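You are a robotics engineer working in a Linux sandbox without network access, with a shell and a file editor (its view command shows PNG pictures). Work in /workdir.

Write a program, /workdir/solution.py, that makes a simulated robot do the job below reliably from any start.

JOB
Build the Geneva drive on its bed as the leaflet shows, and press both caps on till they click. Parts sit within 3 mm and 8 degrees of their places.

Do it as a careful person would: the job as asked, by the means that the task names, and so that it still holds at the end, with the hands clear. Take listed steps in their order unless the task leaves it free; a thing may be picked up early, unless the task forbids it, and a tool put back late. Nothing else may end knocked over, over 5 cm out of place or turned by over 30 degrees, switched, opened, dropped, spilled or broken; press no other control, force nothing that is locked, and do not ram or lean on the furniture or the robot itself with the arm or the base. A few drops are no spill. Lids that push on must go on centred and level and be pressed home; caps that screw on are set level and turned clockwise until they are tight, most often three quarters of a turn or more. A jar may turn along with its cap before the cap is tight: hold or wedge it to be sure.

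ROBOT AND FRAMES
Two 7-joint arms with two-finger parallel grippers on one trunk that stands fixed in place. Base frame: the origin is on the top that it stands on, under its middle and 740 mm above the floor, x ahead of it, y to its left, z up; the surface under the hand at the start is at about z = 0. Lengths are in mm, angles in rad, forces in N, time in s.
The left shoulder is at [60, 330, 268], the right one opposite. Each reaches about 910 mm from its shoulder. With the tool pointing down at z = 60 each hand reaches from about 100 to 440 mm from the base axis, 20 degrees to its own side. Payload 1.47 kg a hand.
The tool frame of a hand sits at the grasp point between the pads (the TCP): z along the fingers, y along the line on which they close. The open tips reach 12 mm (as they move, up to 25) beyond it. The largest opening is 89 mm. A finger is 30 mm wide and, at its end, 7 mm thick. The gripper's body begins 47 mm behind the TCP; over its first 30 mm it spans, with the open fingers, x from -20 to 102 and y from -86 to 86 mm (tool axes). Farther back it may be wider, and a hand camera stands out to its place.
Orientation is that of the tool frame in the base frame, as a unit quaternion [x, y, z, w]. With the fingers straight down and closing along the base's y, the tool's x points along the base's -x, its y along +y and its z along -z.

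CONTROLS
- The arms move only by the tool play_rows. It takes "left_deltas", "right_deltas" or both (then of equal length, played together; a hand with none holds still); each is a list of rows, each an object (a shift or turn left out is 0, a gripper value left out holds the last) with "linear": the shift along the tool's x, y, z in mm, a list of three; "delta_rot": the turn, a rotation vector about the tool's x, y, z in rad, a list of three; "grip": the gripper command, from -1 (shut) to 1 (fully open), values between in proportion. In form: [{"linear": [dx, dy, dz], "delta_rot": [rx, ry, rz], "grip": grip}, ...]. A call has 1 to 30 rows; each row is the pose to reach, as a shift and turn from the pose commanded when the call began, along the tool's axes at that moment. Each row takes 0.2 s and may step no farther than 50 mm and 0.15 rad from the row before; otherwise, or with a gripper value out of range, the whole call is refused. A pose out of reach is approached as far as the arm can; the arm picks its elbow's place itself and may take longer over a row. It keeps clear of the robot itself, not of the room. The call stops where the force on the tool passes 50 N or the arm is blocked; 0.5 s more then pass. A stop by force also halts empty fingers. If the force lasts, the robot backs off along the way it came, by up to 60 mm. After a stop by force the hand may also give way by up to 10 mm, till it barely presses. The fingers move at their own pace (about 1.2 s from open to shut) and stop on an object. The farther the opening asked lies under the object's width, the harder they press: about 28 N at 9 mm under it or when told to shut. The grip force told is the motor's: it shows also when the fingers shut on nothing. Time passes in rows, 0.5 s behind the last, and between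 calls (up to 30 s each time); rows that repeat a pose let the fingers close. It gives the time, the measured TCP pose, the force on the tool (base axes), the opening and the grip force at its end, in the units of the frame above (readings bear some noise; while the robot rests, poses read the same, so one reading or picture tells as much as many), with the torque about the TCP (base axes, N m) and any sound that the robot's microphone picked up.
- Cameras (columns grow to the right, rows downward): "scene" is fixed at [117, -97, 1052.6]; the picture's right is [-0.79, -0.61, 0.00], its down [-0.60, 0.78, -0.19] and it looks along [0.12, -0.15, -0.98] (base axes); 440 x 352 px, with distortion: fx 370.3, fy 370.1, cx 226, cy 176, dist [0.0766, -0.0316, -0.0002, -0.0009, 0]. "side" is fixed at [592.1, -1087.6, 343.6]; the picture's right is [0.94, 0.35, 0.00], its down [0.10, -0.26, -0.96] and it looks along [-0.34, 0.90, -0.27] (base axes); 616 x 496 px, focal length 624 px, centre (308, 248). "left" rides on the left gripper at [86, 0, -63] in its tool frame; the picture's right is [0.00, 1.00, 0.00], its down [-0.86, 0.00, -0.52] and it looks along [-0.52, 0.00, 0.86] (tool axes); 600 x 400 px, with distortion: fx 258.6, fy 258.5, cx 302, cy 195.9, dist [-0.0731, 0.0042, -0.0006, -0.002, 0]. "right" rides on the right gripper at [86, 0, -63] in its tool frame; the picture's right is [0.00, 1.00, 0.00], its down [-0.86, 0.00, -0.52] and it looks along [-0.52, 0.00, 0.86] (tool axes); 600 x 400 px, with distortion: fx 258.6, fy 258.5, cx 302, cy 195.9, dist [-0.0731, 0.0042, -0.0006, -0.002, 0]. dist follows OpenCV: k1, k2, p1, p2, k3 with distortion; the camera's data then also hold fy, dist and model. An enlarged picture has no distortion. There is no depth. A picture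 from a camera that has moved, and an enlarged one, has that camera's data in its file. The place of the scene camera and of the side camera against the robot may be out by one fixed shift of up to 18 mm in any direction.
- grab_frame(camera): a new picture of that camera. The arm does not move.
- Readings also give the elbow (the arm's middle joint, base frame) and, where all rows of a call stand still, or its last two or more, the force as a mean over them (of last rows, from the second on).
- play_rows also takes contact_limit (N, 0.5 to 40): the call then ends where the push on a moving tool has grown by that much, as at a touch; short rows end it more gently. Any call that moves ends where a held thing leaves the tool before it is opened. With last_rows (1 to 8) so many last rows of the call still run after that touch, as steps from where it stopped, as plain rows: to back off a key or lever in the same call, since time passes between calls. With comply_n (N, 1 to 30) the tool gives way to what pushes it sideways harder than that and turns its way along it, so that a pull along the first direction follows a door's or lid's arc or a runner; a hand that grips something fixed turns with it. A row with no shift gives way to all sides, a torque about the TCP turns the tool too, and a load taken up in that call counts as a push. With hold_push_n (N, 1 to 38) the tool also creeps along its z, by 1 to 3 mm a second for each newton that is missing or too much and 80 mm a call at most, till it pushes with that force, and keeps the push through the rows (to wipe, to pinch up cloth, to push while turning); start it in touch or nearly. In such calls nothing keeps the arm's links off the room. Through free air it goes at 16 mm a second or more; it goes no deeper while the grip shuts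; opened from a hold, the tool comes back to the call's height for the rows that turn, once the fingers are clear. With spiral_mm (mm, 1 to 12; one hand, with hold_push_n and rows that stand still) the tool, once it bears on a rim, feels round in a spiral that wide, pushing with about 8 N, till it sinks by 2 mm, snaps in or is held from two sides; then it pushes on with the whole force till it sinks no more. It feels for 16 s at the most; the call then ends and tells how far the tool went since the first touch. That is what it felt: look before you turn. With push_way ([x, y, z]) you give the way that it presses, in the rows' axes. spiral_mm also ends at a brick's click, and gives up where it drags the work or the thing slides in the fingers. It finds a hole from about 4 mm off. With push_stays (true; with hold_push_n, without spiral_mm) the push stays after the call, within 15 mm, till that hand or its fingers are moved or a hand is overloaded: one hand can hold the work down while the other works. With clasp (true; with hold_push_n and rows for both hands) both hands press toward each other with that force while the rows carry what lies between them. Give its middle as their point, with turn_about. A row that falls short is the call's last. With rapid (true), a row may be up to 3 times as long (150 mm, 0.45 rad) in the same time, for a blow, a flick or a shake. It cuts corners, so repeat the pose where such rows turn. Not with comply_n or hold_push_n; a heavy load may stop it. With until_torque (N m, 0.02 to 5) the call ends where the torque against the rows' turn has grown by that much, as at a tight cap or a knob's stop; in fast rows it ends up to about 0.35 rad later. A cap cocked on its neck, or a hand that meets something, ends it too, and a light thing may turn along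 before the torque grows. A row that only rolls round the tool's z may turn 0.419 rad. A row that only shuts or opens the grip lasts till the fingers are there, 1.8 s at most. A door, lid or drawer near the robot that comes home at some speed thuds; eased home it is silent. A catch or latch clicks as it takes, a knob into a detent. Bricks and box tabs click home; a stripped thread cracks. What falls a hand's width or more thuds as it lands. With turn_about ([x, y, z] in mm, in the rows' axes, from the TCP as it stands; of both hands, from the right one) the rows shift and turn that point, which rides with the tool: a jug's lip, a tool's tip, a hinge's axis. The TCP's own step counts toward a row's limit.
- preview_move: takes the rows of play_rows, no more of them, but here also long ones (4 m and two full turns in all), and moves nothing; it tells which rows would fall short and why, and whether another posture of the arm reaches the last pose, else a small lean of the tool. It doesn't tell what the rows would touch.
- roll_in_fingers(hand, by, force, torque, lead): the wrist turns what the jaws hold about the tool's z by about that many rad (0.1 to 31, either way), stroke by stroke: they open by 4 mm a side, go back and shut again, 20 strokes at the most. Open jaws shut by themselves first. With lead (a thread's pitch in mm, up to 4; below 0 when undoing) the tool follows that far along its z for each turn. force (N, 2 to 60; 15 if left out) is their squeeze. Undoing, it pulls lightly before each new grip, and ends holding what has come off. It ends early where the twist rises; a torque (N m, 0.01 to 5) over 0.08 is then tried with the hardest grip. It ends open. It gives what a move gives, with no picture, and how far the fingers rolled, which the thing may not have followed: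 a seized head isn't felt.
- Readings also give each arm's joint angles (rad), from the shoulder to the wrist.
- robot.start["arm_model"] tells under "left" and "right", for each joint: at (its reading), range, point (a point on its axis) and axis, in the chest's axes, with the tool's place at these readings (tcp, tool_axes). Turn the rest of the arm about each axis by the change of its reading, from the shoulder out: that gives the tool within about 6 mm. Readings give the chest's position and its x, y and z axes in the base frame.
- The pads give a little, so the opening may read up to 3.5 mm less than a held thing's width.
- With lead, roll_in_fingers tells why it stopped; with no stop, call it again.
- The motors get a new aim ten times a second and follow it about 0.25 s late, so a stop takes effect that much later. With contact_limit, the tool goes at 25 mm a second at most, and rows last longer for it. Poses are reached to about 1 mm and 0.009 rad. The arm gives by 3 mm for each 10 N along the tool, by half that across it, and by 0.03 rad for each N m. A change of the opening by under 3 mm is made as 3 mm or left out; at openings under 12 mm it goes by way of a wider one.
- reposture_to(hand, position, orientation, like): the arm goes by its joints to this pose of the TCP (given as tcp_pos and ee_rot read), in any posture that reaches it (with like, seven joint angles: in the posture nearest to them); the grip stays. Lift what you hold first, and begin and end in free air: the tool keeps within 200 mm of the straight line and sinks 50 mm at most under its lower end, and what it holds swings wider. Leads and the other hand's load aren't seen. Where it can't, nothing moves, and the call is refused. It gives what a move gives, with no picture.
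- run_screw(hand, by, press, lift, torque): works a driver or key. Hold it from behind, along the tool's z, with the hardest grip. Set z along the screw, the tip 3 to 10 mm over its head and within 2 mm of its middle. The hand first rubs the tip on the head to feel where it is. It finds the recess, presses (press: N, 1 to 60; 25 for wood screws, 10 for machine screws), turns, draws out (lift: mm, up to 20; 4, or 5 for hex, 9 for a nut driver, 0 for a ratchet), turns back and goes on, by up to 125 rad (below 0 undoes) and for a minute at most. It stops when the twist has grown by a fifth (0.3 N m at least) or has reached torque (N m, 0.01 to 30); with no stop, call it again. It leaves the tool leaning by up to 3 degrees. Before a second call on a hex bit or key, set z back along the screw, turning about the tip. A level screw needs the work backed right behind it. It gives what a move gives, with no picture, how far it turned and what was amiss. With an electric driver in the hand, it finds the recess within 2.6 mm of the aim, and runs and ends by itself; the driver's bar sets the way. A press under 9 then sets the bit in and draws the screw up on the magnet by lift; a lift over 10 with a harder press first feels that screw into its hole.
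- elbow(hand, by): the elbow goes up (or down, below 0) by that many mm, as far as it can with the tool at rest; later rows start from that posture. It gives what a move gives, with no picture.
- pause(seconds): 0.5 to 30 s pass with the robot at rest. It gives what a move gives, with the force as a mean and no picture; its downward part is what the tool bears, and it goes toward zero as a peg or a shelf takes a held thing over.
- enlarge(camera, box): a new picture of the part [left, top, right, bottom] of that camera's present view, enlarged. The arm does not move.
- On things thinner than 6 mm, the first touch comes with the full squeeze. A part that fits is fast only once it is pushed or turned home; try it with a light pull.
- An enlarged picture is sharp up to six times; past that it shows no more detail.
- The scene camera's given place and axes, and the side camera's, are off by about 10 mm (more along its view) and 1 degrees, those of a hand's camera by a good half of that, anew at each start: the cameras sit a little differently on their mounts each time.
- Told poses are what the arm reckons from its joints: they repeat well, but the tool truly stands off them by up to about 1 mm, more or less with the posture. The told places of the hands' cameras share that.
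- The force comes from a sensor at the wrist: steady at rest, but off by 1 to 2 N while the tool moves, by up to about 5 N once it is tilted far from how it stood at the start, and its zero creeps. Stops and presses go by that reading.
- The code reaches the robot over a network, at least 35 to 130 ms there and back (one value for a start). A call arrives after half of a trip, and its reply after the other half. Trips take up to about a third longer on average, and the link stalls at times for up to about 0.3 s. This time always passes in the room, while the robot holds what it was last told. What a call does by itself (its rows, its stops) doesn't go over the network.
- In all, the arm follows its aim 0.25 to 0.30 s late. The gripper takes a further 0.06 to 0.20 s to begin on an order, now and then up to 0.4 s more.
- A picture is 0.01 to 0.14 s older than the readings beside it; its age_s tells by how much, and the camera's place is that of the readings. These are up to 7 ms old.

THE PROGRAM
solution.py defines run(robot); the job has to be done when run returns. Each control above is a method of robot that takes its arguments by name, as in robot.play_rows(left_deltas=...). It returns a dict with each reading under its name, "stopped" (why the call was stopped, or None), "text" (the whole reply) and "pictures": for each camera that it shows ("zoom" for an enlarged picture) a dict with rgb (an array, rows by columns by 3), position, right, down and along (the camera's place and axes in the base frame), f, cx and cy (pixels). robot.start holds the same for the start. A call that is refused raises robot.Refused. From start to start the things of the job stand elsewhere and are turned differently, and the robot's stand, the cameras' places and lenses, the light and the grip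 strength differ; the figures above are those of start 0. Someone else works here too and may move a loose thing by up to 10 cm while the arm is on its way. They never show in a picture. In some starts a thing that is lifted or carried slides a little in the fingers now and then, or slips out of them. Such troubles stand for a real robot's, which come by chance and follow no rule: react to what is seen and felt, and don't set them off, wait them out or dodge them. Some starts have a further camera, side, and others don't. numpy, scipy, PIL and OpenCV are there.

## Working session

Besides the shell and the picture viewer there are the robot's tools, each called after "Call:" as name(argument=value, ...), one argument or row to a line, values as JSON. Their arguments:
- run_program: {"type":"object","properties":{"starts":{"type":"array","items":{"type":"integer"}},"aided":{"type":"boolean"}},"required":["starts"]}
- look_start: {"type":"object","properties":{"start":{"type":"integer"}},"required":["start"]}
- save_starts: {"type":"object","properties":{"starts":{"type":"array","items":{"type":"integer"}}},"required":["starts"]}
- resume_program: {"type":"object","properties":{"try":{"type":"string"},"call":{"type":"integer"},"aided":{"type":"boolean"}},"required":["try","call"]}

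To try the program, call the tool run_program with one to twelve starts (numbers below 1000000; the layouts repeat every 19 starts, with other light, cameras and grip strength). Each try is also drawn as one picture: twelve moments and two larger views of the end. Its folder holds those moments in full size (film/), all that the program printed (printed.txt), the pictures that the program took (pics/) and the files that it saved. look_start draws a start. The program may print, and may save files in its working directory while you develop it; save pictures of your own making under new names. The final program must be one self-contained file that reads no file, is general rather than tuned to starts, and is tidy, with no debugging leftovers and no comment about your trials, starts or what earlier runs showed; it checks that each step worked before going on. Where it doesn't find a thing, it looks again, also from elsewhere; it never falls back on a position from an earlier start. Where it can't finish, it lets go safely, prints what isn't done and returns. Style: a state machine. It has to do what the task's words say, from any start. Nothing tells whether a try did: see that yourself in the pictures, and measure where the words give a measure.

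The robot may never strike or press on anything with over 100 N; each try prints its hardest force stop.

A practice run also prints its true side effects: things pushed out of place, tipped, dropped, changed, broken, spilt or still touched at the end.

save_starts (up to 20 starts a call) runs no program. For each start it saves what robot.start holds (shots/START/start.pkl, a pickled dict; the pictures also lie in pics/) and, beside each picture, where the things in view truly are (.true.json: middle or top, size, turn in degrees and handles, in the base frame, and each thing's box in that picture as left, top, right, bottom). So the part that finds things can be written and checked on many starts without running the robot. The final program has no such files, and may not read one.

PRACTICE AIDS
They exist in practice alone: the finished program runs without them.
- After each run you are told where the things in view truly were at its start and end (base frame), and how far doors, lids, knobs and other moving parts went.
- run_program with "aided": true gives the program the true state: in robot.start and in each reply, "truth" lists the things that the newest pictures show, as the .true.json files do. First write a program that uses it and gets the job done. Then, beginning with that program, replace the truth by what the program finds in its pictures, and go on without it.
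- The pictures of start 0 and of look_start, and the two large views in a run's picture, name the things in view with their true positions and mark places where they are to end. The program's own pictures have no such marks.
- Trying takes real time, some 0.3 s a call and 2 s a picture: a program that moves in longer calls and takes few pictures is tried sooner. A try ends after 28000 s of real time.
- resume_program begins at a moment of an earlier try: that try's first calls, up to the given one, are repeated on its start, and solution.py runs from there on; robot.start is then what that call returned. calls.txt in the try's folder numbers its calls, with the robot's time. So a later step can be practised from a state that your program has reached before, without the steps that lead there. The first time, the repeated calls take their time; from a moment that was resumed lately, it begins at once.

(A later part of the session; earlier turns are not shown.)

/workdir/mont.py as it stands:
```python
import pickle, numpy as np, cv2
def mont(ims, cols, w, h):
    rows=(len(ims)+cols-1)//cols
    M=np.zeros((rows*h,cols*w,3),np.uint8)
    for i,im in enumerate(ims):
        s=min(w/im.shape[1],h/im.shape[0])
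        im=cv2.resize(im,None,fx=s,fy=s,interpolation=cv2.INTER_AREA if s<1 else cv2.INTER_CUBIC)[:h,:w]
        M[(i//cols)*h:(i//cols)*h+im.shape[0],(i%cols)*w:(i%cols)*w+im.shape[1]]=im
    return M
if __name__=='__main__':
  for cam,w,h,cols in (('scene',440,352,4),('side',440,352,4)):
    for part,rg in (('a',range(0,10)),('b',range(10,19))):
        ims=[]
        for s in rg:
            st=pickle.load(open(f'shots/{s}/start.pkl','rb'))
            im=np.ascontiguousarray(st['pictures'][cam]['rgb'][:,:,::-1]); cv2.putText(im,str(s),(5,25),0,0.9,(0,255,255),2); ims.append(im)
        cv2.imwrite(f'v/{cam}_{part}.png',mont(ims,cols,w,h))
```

```bash
cd /workdir; cat runs/004_start0/printed.txt | cut -c1-700; cat runs/004_start0/calls.txt; ls runs/004_start0/pics; cat runs/004_start0/pics/*zoom.json
```

```text
every row is in reach
{'stopped': 'NoneType', 'text': 'str', 'every row is in reach': 'str', 'pictures': 'dict'} [] 0.10866045951843262
-----
right hand would fall short: row 1 (row 1: joint 7 at its end (1 is at the shoulder); short by 238.0 mm and 0.454 rad; no clear posture reaches the last pose from here)
{'stopped': 'NoneType', 'text': 'str', 'right hand would fall short': 'str', 'pictures': 'dict'} [] 0.3038475513458252
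-----
right hand would fall short: row 1 (row 1: joint 4, 7 at its end (1 is at the shoulder); short by 129.0 mm and 0.0 rad; no clear posture reaches the last pose from here)
{'stopped': 'NoneType', 'text': 'str', 'right hand would fall short': 'str', 'pictures': 'dict'} [] 0.5440900325775146
-----
right hand would fall short: row 2 (row 2: the arm would meet the robot's body; short by 0.0 mm and 1.431 rad; another posture of the arm reaches the last pose)
{'stopped': 'NoneType', 'text': 'str', 'right hand would fall short': 'str', 'pictures': 'dict'} [] 0.8187994956970215
-----
every row is in reach
{'stopped': 'NoneType', 'text': 'str', 'every row is in reach': 'str', 'pictures': 'dict'} [] 0.8920888900756836
-----
right hand would fall short: row 1, 2 (row 1: the arm would meet the robot's body; short by 92.0 mm and 0.0 rad; no clear posture reaches the last pose from here)
{'stopped': 'NoneType', 'text': 'str', 'right hand would fall short': 'str', 'pictures': 'dict'} [] 1.242051124572754
-----
clock: 1.8
left_tcp_pos: [458.6, -61.6, 232.0]
left_ee_rot: [0.0, 1.0, 0.0, 0.0]
left_ft_force: [0.0, 0.0, 0.1]
left_ft_torque: [0.0, 0.0, 0.0]
left_opening: 88.8
left_grip_force: 0.0
left_joint angles: [0.675, 0.298, 0.119, 1.651, -0.037, 1.194, -2.34]
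left_elbow: [162.0, 239.9, 533.1]
right_tcp_pos: [413.2, -386.0, 320.1]
right_ee_rot: [0.0, 1.0, -0.001, -0.001]
right_ft_force: [0.2, 0.0, 0.1]
right_ft_torque: [0.0, 0.01, 0.01]
right_opening: 88.8
right_grip_force: 0.0
right_joint angles: [-0.946, -0.529, 0.613, 2.168, 0.295, 1.428, 2.697]
right_elbow: [20.0, -222.1, 542.9]
right joints allow a turn about the tool's z of: [1.396, -6.283]
chest position: [-0.1, -0.0, 268.0]
chest axes: [[1.0, 0.0, 0.0], [0.0, 1.0, 0.0], [0.0, 0.0, 1.0]]
{'stopped': 'NoneType', 'text': 'str', 'clock': 'float', 'left_tcp_pos': 'list', 'left_ee_rot': 'list', 'left_ft_force': 'list', 'left_ft_torque': 'list', 'left_opening': 'float', 'left_grip_force': 'float', 'left_joint angles': 'list', 'left_elbow': 'list', 'right_tcp_pos': 'list', 'right_ee_rot': 'list', 'right_ft_force': 'list', 'right_ft_torque': 'list', 'right_opening': 'float', 'right_grip_force': 'float', 'right_joint angles': 'list', 'right_elbow': 'list', "right joints allow a turn about the tool's z of": 'list', 'chest position': 'list', 'chest axes': 'list', 'pictures': 'dict'} [] 2.0762581825256348
-----
clock: 3.8
left_tcp_pos: [458.6, -61.6, 232.1]
left_ee_rot: [0.0, 1.0, 0.0, 0.0]
left_ft_force: [0.0, 0.0, 0.0]
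left_mean force: [0.05, 0.01, 0.06]
left_ft_torque: [0.0, 0.01, 0.0]
left_opening: 88.8
left_grip_force: 0.1
left_joint angles: [0.675, 0.298, 0.119, 1.651, -0.037, 1.194, -2.34]
left_elbow: [162.0, 239.9, 533.1]
right_tcp_pos: [413.2, -385.7, 319.9]
right_ee_rot: [0.0, 1.0, 0.0, -0.001]
right_ft_force: [0.2, -0.1, 0.2]
right_mean force: [0.17, -0.07, 0.14]
right_ft_torque: [0.02, 0.03, 0.01]
right_opening: 0.0
right_grip_force: 19.4
right_joint angles: [-0.946, -0.529, 0.611, 2.168, 0.297, 1.428, 2.697]
right_elbow: [20.0, -222.1, 542.9]
right joints allow a turn about the tool's z of: [1.396, -6.283]
chest position: [-0.1, -0.0, 268.0]
chest axes: [[1.0, 0.0, 0.0], [0.0, 1.0, 0.0], [0.0, 0.0, 1.0]]
{'stopped': 'NoneType', 'text': 'str', 'clock': 'float', 'left_tcp_pos': 'list', 'left_ee_rot': 'list', 'left_ft_force': 'list', 'left_mean force': 'list', 'left_ft_torque': 'list', 'left_opening': 'float', 'left_grip_force': 'float', 'left_joint angles': 'list', 'left_elbow': 'list', 'right_tcp_pos': 'list', 'right_ee_rot': 'list', 'right_ft_force': 'list', 'right_mean force': 'list', 'right_ft_torque': 'list', 'right_opening': 'float', 'right_grip_force': 'float', 'right_joint angles': 'list', 'right_elbow': 'list', "right joints allow a turn about the tool's z of": 'list', 'chest position': 'list', 'chest axes': 'list', 'pictures': 'dict'} [] 3.000662326812744
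-----
clock: 4.9
left_tcp_pos: [458.6, -61.6, 232.0]
left_ee_rot: [0.0, 1.0, 0.0, 0.0]
left_ft_force: [0.0, 0.0, 0.0]
left_mean force: [0.05, 0.01, 0.08]
left_ft_torque: [-0.01, 0.0, 0.0]
left_opening: 88.8
left_grip_force: 0.1
left_joint angles: [0.675, 0.298, 0.119, 1.651, -0.037, 1.194, -2.34]
left_elbow: [162.0, 239.9, 533.1]
right_tcp_pos: [413.2, -385.7, 319.9]
right_ee_rot: [0.0, 1.0, 0.0, -0.001]
right_ft_force: [0.2, -0.1, 0.2]
right_mean force: [0.19, -0.06, 0.16]
right_ft_torque: [0.02, 0.02, 0.0]
right_opening: 0.0
right_grip_force: 19.9
right_joint angles: [-0.946, -0.529, 0.611, 2.168, 0.297, 1.428, 2.697]
right_elbow: [20.0, -222.1, 542.9]
chest position: [-0.1, -0.0, 268.0]
chest axes: [[1.0, 0.0, 0.0], [0.0, 1.0, 0.0], [0.0, 0.0, 1.0]]
{'stopped': 'NoneType', 'text': 'str', 'clock': 'float', 'left_tcp_pos': 'list', 'left_ee_rot': 'list', 'left_ft_force': 'list', 'left_mean force': 'list', 'left_ft_torque': 'list', 'left_opening': 'float', 'left_grip_force': 'float', 'left_joint angles': 'list', 'left_elbow': 'list', 'right_tcp_pos': 'list', 'right_ee_rot': 'list', 'right_ft_force': 'list', 'right_mean force': 'list', 'right_ft_torque': 'list', 'right_opening': 'float', 'right_grip_force': 'float', 'right_joint angles': 'list', 'right_elbow': 'list', 'chest position': 'list', 'chest axes': 'list', 'pictures': 'dict'} [] 3.5437045097351074
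-----
taken
{'stopped': 'NoneType', 'text': 'str', 'taken': 'str', 'pictures': 'dict'} ['right'] 4.028022289276123
-----
clock: 6.4
left_tcp_pos: [458.6, -61.6, 232.0]
left_ee_rot: [0.0, 1.0, 0.0, 0.0]
left_ft_force: [0.0, 0.0, 0.1]
left_ft_torque: [0.0, 0.0, -0.01]
left_opening: 88.8
left_grip_force: 0.1
left_joint angles: [0.675, 0.298, 0.119, 1.651, -0.037, 1.194, -2.34]
left_elbow: [162.0, 239.9, 533.1]
right_tcp_pos: [413.3, -386.3, 319.7]
right_ee_rot: [0.001, 1.0, 0.0, -0.001]
right_ft_force: [0.2, 0.2, -0.1]
right_ft_torque: [-0.02, 0.03, 0.0]
right_opening: 0.0
right_grip_force: 20.5
right_joint angles: [-0.239, -0.412, 0.066, 2.178, 0.026, 1.377, 2.96]
right_elbow: [-7.1, -310.0, 557.0]
right hand out of reach, approached as far as the arm can: row 1
chest position: [-0.1, -0.0, 268.0]
chest axes: [[1.0, 0.0, 0.0], [0.0, 1.0, 0.0], [0.0, 0.0, 1.0]]
{'stopped': 'NoneType', 'text': 'str', 'clock': 'float', 'left_tcp_pos': 'list', 'left_ee_rot': 'list', 'left_ft_force': 'list', 'left_ft_torque': 'list', 'left_opening': 'float', 'left_grip_force': 'float', 'left_joint angles': 'list', 'left_elbow': 'list', 'right_tcp_pos': 'list', 'right_ee_rot': 'list', 'right_ft_force': 'list', 'right_ft_torque': 'list', 'right_opening': 'float', 'right_grip_force': 'float', 'right_joint angles': 'list', 'right_elbow': 'list', 'right hand out of reach, approached as far as the arm can': 'str', 'chest position': 'list', 'chest axes': 'list', 'pictures': 'dict'} [] 4.7792277336120605
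-----
clock: 8.8
left_tcp_pos: [458.6, -61.6, 232.1]
left_ee_rot: [0.0, 1.0, 0.0, 0.0]
left_ft_force: [0.1, 0.0, 0.1]
left_ft_torque: [0.0, 0.01, 0.0]
left_opening: 88.8
left_grip_force: 0.1
left_joint angles: [0.675, 0.298, 0.119, 1.651, -0.037, 1.194, -2.34]
left_elbow: [162.0, 239.9, 533.1]
right_tcp_pos: [399.9, -300.1, 299.6]
right_ee_rot: [0.001, 1.0, 0.001, 0.0]
right_ft_force: [0.1, 0.1, 0.1]
right_ft_torque: [-0.01, 0.02, 0.01]
right_opening: 0.0
right_grip_force: 19.9
right_joint angles: [-1.644, -1.365, 0.85, 2.169, 0.946, 2.004, 2.251]
right_elbow: [119.7, -53.8, 362.1]
chest position: [-0.0, -0.0, 268.0]
chest axes: [[1.0, 0.0001, 0.0], [-0.0001, 1.0, 0.0], [0.0, 0.0, 1.0]]
{'stopped': 'NoneType', 'text': 'str', 'clock': 'float', 'left_tcp_pos': 'list', 'left_ee_rot': 'list', 'left_ft_force': 'list', 'left_ft_torque': 'list', 'left_opening': 'float', 'left_grip_force': 'float', 'left_joint angles': 'list', 'left_elbow': 'list', 'right_tcp_pos': 'list', 'right_ee_rot': 'list', 'right_ft_force': 'list', 'right_ft_torque': 'list', 'right_opening': 'float', 'right_grip_force': 'float', 'right_joint angles': 'list', 'right_elbow': 'list', 'chest position': 'list', 'chest axes': 'list', 'pictures': 'dict'} [] 6.351237773895264
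-----
clock: 10.6
left_tcp_pos: [458.6, -61.5, 232.0]
left_ee_rot: [0.0, 1.0, 0.0, 0.0]
left_ft_force: [0.0, 0.0, 0.1]
left_ft_torque: [0.0, 0.01, 0.0]
left_opening: 88.8
left_grip_force: 0.1
left_joint angles: [0.675, 0.298, 0.119, 1.651, -0.037, 1.194, -2.34]
left_elbow: [162.0, 239.9, 533.1]
right_tcp_pos: [399.6, -300.5, 299.6]
right_ee_rot: [0.001, 1.0, 0.0, 0.001]
right_ft_force: [-0.5, 0.0, -0.1]
right_ft_torque: [0.0, -0.06, 0.0]
right_opening: 0.0
right_grip_force: 20.4
right_joint angles: [-0.661, -0.588, 0.579, 2.272, 0.314, 1.386, 2.922]
right_elbow: [-21.9, -229.9, 536.0]
chest position: [-0.1, -0.0, 268.0]
chest axes: [[1.0, 0.0001, 0.0], [-0.0001, 1.0, 0.0], [0.0, 0.0, 1.0]]
{'stopped': 'NoneType', 'text': 'str', 'clock': 'float', 'left_tcp_pos': 'list', 'left_ee_rot': 'list', 'left_ft_force': 'list', 'left_ft_torque': 'list', 'left_opening': 'float', 'left_grip_force': 'float', 'left_joint angles': 'list', 'left_elbow': 'list', 'right_tcp_pos': 'list', 'right_ee_rot': 'list', 'right_ft_force': 'list', 'right_ft_torque': 'list', 'right_opening': 'float', 'right_grip_force': 'float', 'right_joint angles': 'list', 'right_elbow': 'list', 'chest position': 'list', 'chest axes': 'list', 'pictures': 'dict'} [] 7.5235326290130615
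-----
clock: 12.2
left_tcp_pos: [458.6, -61.6, 232.0]
left_ee_rot: [0.0, 1.0, 0.0, 0.0]
left_ft_force: [0.0, 0.0, 0.1]
left_mean force: [0.05, -0.01, 0.06]
left_ft_torque: [-0.01, 0.0, 0.0]
left_opening: 88.8
left_grip_force: 0.1
left_joint angles: [0.675, 0.298, 0.119, 1.651, -0.037, 1.194, -2.34]
left_elbow: [162.0, 239.9, 533.1]
right_tcp_pos: [399.6, -300.3, 299.9]
right_ee_rot: [0.001, 1.0, 0.0, 0.0]
right_ft_force: [-0.2, 0.1, -0.1]
right_mean force: [-0.14, 0.04, -0.03]
right_ft_torque: [-0.01, -0.03, 0.0]
right_opening: 44.5
right_grip_force: 0.1
right_joint angles: [-0.665, -0.588, 0.581, 2.271, 0.314, 1.388, 2.922]
right_elbow: [-20.9, -229.9, 535.9]
right joints allow a turn about the tool's z of: [1.047, -6.283]
chest position: [-0.1, -0.0, 268.0]
chest axes: [[1.0, 0.0, 0.0], [0.0, 1.0, 0.0], [0.0, 0.0, 1.0]]
{'stopped': 'NoneType', 'text': 'str', 'clock': 'float', 'left_tcp_pos': 'list', 'left_ee_rot': 'list', 'left_ft_force': 'list', 'left_mean force': 'list', 'left_ft_torque': 'list', 'left_opening': 'float', 'left_grip_force': 'float', 'left_joint angles': 'list', 'left_elbow': 'list', 'right_tcp_pos': 'list', 'right_ee_rot': 'list', 'right_ft_force': 'list', 'right_mean force': 'list', 'right_ft_torque': 'list', 'right_opening': 'float', 'right_grip_force': 'float', 'right_joint angles': 'list', 'right_elbow': 'list', "right joints allow a turn about the tool's z of": 'list', 'chest position': 'list', 'chest axes': 'list', 'pictures': 'dict'} [] 8.27379560470581
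-----
3.77 times; it has an f, cx and cy of its own
{'stopped': 'NoneType', 'text': 'str', '3.77 times; it has an f, cx and cy of its own': 'str', 'pictures': 'dict'} ['zoom'] 8.825685501098633
-----
2.88 times; it has an f, cx and cy of its own
{'stopped': 'NoneType', 'text': 'str', '2.88 times; it has an f, cx and cy of its own': 'str', 'pictures': 'dict'} ['zoom'] 9.183298826217651
-----
12.46 times; it has an f, cx and cy of its own
{'stopped': 'NoneType', 'text': 'str', '12.46 times; it has an f, cx and cy of its own': 'str', 'pictures': 'dict'} ['zoom'] 9.531078577041626
-----
0.81 times; it has an f, cx and cy of its own
{'stopped': 'NoneType', 'text': 'str', '0.81 times; it has an f, cx and cy of its own': 'str', 'pictures': 'dict'} ['zoom'] 9.877816915512085
-----
2.95 times; it has an f, cx and cy of its own
{'stopped': 'NoneType', 'text': 'str', '2.95 times; it has an f, cx and cy of its own': 'str', 'pictures': 'dict'} ['zoom'] 10.198197841644287
-----
1 0.1 s preview_move
2 0.1 s preview_move
3 0.1 s preview_move
4 0.2 s preview_move
5 0.2 s preview_move
6 0.2 s preview_move
7 1.8 s play_rows
8 3.8 s play_rows
9 4.9 s pause
10 5.0 s grab_frame
11 6.4 s elbow
12 8.8 s reposture_to
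13 10.6 s reposture_to
14 12.2 s play_rows
15 12.2 s enlarge
16 12.3 s enlarge
17 12.3 s enlarge
18 12.4 s enlarge
19 12.4 s enlarge
000_left.json
000_left.png
000_right.json
000_right.png
000_scene.json
000_scene.png
000_side.json
000_side.png
010_right.json
010_right.png
017_zoom.json
017_zoom.png
018_zoom.json
018_zoom.png
019_zoom.json
019_zoom.png
020_zoom.json
020_zoom.png
021_zoom.json
021_zoom.png
{"position": [313.8, -300.5, 362.6], "right": [0.0031, 1.0, -0.0006], "down": [0.8556, -0.0023, 0.5177], "along": [0.5177, -0.0021, -0.8556], "f": 976.1, "cx": 306.7, "cy": -205.2, "age_s": 0.039}{"position": [313.8, -300.5, 362.6], "right": [0.0031, 1.0, -0.0006], "down": [0.8556, -0.0023, 0.5177], "along": [0.5177, -0.0021, -0.8556], "f": 744.3, "cx": 302.9, "cy": -112.3, "age_s": 0.046}{"position": [313.8, -300.5, 362.6], "right": [0.0031, 1.0, -0.0006], "down": [0.8556, -0.0023, 0.5177], "along": [0.5177, -0.0021, -0.8556], "f": 3221.1, "cx": 324.2, "cy": -1116.5, "age_s": 0.029}{"position": [313.8, -300.5, 362.6], "right": [0.0031, 1.0, -0.0006], "down": [0.8556, -0.0023, 0.5177], "along": [0.5177, -0.0021, -0.8556], "f": 209.0, "cx": 297.4, "cy": 192.1, "age_s": 0.035}{"position": [313.8, -300.5, 362.6], "right": [0.0031, 1.0, -0.0006], "down": [0.8556, -0.0023, 0.5177], "along": [0.5177, -0.0021, -0.8556], "f": 762.8, "cx": 1060.6, "cy": 688.3, "age_s": 0.052}
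```

```bash
cd /workdir
mkdir -p dev; cat > dev/kin0.py <<'E'
import numpy as np, pickle, time
from scipy.spatial.transform import Rotation as Rot
def down(yaw, tilt=0.0):
    """tool x (camera side) toward yaw"""
    c,s=np.cos(yaw),np.sin(yaw)
    return np.array([[c,s,0],[s,-c,0],[0,0,-1.0]])@Rot.from_rotvec([0,tilt,0]).as_matrix()
class Kin:
    def __init__(s,m,chest):
        s.at=np.array(m['at']); s.lo,s.hi=np.array(m['range']).T
        s.p=np.array(m['point'])+chest; s.a=np.array(m['axis']); s.a/=np.linalg.norm(s.a,axis=1)[:,None]
        s.t=np.array(m['tcp'])+chest; s.R=np.array(m['tool_axes']).T
    def fk(s,q):
        R=np.eye(3); t=np.zeros(3); P=[];A=[]
        for i in range(7):
            P.append(R@s.p[i]+t); A.append(R@s.a[i])
            r=Rot.from_rotvec(s.a[i]*(q[i]-s.at[i])).as_matrix()
            t=R@(s.p[i]-r@s.p[i])+t; R=R@r
        return R@s.t+t,R@s.R,np.array(P),np.array(A)
    def ik(s,p,R,q,flat=True):
        q=np.array(q,float)
        for _ in range(100):
            t,Rq,P,A=s.fk(q)
            e=np.r_[(p-t)/300,Rot.from_matrix(R@Rq.T).as_rotvec()]
            J=np.r_[np.cross(A,t-P).T/300,A.T]
            if flat: J=np.r_[J,[[0,0,1,0,0,0,0]]]; e=np.r_[e,-q[2]]
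            if np.abs(e).max()<1e-4: return q
            d=J.T@np.linalg.solve(J@J.T+1e-4*np.eye(len(e)),e)
            q+=d*min(1,0.4/np.abs(d).max())
            q=(q+np.pi)%(2*np.pi)-np.pi
        return None
class Dev:
    def __init__(s,robot):
        s.r=robot; s.st=dict(robot.start); s.pics=[]
        if 'arm_model' in s.st: s.k={h:Kin(robot.start['arm_model'][h],np.array([0,0,268.])) for h in ('left','right')}
    def pose(s,h): return np.array(s.st[h+'_tcp_pos']),Rot.from_quat(s.st[h+'_ee_rot']).as_matrix()
    def jump(s,h,p,R):
        k=s.k[h]; best=None
        for q1 in np.arange(-3,3.1,1):
            q=k.ik(np.array(p,float),R,[q1,0,0,1.8,0,1.3,0])
            if q is not None and (q>k.lo).all() and (q<k.hi).all() and abs(q[4])<1 and q[5]>0 and q[3]>0.3 and abs(q[0])<2.6 and q[1]>-1.3: best=q;break
        r=s.r.reposture_to(hand=h,position=[float(v) for v in p],orientation=Rot.from_matrix(R).as_quat().tolist(),**({'like':best.tolist()} if best is not None else {}))
        s.st.update(r); s.cmd=getattr(s,'cmd',{}); s.cmd[h]=(np.array(p,float),R); return r
    def go(s,h,p,R=None,step=40,grip=None,hold=0,**kw):
        s.cmd=getattr(s,'cmd',{})
        p0,R0=s.cmd.get(h) or s.pose(h)
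        if R is None: R=R0
        d=R0.T@(np.array(p)-p0); w=Rot.from_matrix(R0.T@R).as_rotvec()
        n=int(max(1,np.ceil(np.linalg.norm(d)/step),np.ceil(np.linalg.norm(w)/0.14)))
        rows=[{'linear':(d*min(i,n)/n).tolist(),'delta_rot':(w*min(i,n)/n).tolist(),**({} if grip is None else {'grip':grip})} for i in range(1,n+1+hold)]
        r=s.r.play_rows(**{h+'_deltas':rows},**kw); s.st.update(r)
        s.cmd[h]=(np.array(p,float),R) if not r['stopped'] else None
        return r
    def zoom(s,h,P,rad,tag):
        c=s.st['pictures'][h] if h in ('scene','side') and h in s.st['pictures'] else s.r.start['pictures'][h]
        if h in('left','right'):
            p,R=s.pose(h); pos=p+R@[86,0,-63]; ax=(R@np.array([[0,1,0],[-.856,0,-.517],[-.517,0,.856]]).T).T
        else: pos=c['position']; ax=np.array([c['right'],c['down'],c['along']])
        d=ax@(np.array(P)-pos); u=c['cx']+c['f']*d[0]/d[2]; v=c['cy']+c['f']*d[1]/d[2]; w=c['f']*rad/d[2]
        r=s.r.enlarge(camera=h,box=[float(u-1.5*w),float(v-w),float(u+1.5*w),float(v+w)])
        z=dict(r['pictures']['zoom']); z['tag']=tag; z['cam']=h; z['truth']=r.get('truth'); z['st']={k:v for k,v in s.st.items() if k.startswith(h)}
        s.pics.append(z); return z
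    def save(s): pickle.dump(s.pics,open('pics.pkl','wb'))
E
cat dev/kin0.py > solution.py; cat >> solution.py <<'E'
def run(robot):
    import os; print(os.getcwd(), os.cpu_count())
    D=Dev(robot); T={}
    for t in robot.start['truth']: T[t['name']]=t
    D.go('left',D.pose('left')[0]+[0,0,150]); D.jump('left',[250,520,420],down(np.pi))
    tilt=np.arcsin(.517)
    for name,rad,dist in (('drive bed',125,330),('star wheel',70,260),('crank wheel',55,260),('crank handle',40,240),('index dial',32,230),('dial pointer',50,260),('tall collar',22,200),('short collar',22,200),('pin roller',18,190),('post cap',22,200)):
        c=np.array(T[name]['centre']); 
        az=np.arctan2(c[1]+330,c[0]-60)
        for k,(yaw,tl) in enumerate(((az,tilt*0.6),(az+1.3,-0.1),(az-1.3,-0.35))):
            R=down(yaw,tl); al=R@[-.517,0,.856]
            al=R@Rot.from_rotvec([0,0.25,0]).as_matrix()@[-.517,0,.856]
            p=c-al*dist-R@[86,0,-63]
            try:
                D.go('right',np.r_[D.pose('right')[0][:2],300]); D.jump('right',np.r_[p[:2],300],R); r=D.go('right',p,hold=2)
                D.zoom('right',c,rad,name)
            except robot.Refused as e: print(name,k,str(e)[:80])
    D.save()
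E
```

```text
(no output)
```

Call:
run_program(
  starts=[18],
  aided=true,
)

```text
start 18: the program ran to its end; ended at 170 s after 116 calls; force stops 0; side effects: none; picture: runs/005_start18/film.png
truly, at the start (base frame, mm): drive bed middle [400.0, 5.0, 38.0], turned 0.0 degrees; short collar middle [423.0, 104.0, 4.0], turned 113.0 degrees; tall collar middle [388.0, -164.0, 9.0], turned 96.0 degrees; crank wheel middle [175.0, 34.0, 22.0], turned 60.0 degrees; pin roller middle [346.0, -94.0, 5.0], turned 175.0 degrees; star wheel middle [602.0, 111.0, 17.0], turned 100.0 degrees; crank handle middle [364.0, -244.0, 20.0], turned 88.0 degrees; index dial middle [423.0, 195.0, 5.0], turned 94.0 degrees; dial pointer middle [328.0, 181.0, 34.0], turned -21.0 degrees; post cap middle [696.0, -31.0, 8.0], turned -65.0 degrees; post cap middle [581.0, -81.0, 8.0], turned 78.0 degrees; pointer block middle [327.0, 181.0, 11.0], turned -21.0 degrees; leaflet middle [433.0, 346.0, 133.0], turned -2.0 degrees
truly, at the end (base frame, mm): drive bed middle [400.0, 5.0, 38.0], turned 0.0 degrees; short collar middle [423.0, 104.0, 4.0], turned 113.0 degrees; tall collar middle [388.0, -164.0, 9.0], turned 96.0 degrees; crank wheel middle [175.0, 34.0, 22.0], turned 60.0 degrees; pin roller middle [346.0, -94.0, 5.0], turned 175.0 degrees; star wheel middle [602.0, 111.0, 17.0], turned 100.0 degrees; crank handle middle [364.0, -244.0, 20.0], turned 88.0 degrees; index dial middle [423.0, 195.0, 5.0], turned 94.0 degrees; dial pointer middle [328.0, 181.0, 34.0], turned -21.0 degrees; post cap middle [696.0, -31.0, 8.0], turned -65.0 degrees; post cap middle [581.0, -81.0, 8.0], turned 78.0 degrees; leaflet middle [400.0, 651.0, 133.0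], turned -180.0 degrees; pointer block middle [327.0, 181.0, 11.0], turned -21.0 degrees; leaflet middle [433.0, 346.0, 133.0], turned -2.0 degrees
/workdir/runs/005_start18 2
star wheel 1 it found no way there; nothing moved
star wheel 2 it found no way there; nothing moved
index dial 2 it found no way there; nothing moved
```

```bash
cd /workdir; python3 -c "
import cv2,pickle
from mont import mont
P=pickle.load(open('runs/005_start18/pics.pkl','rb')); print([(i,p['tag'],round(p['f'])) for i,p in enumerate(P)])
cv2.imwrite('v/z.png',mont([p['rgb'][:,:,::-1] for p in P[:12]],3,600,400))
cv2.imwrite('v/z2.png',mont([p['rgb'][:,:,::-1] for p in P[12:]],3,600,400))"
```

```text
[(0, 'drive bed', 477), (1, 'drive bed', 477), (2, 'drive bed', 477), (3, 'star wheel', 689), (4, 'crank wheel', 879), (5, 'crank wheel', 880), (6, 'crank wheel', 881), (7, 'crank handle', 1123), (8, 'crank handle', 1122), (9, 'crank handle', 1124), (10, 'index dial', 1346), (11, 'index dial', 1351), (12, 'dial pointer', 970), (13, 'dial pointer', 970), (14, 'dial pointer', 970), (15, 'tall collar', 1713), (16, 'tall collar', 1704), (17, 'tall collar', 1710), (18, 'short collar', 1707), (19, 'short collar', 1707), (20, 'short collar', 1710), (21, 'pin roller', 1989), (22, 'pin roller', 1981), (23, 'pin roller', 1985), (24, 'post cap', 1707), (25, 'post cap', 1707), (26, 'post cap', 1710)]
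```

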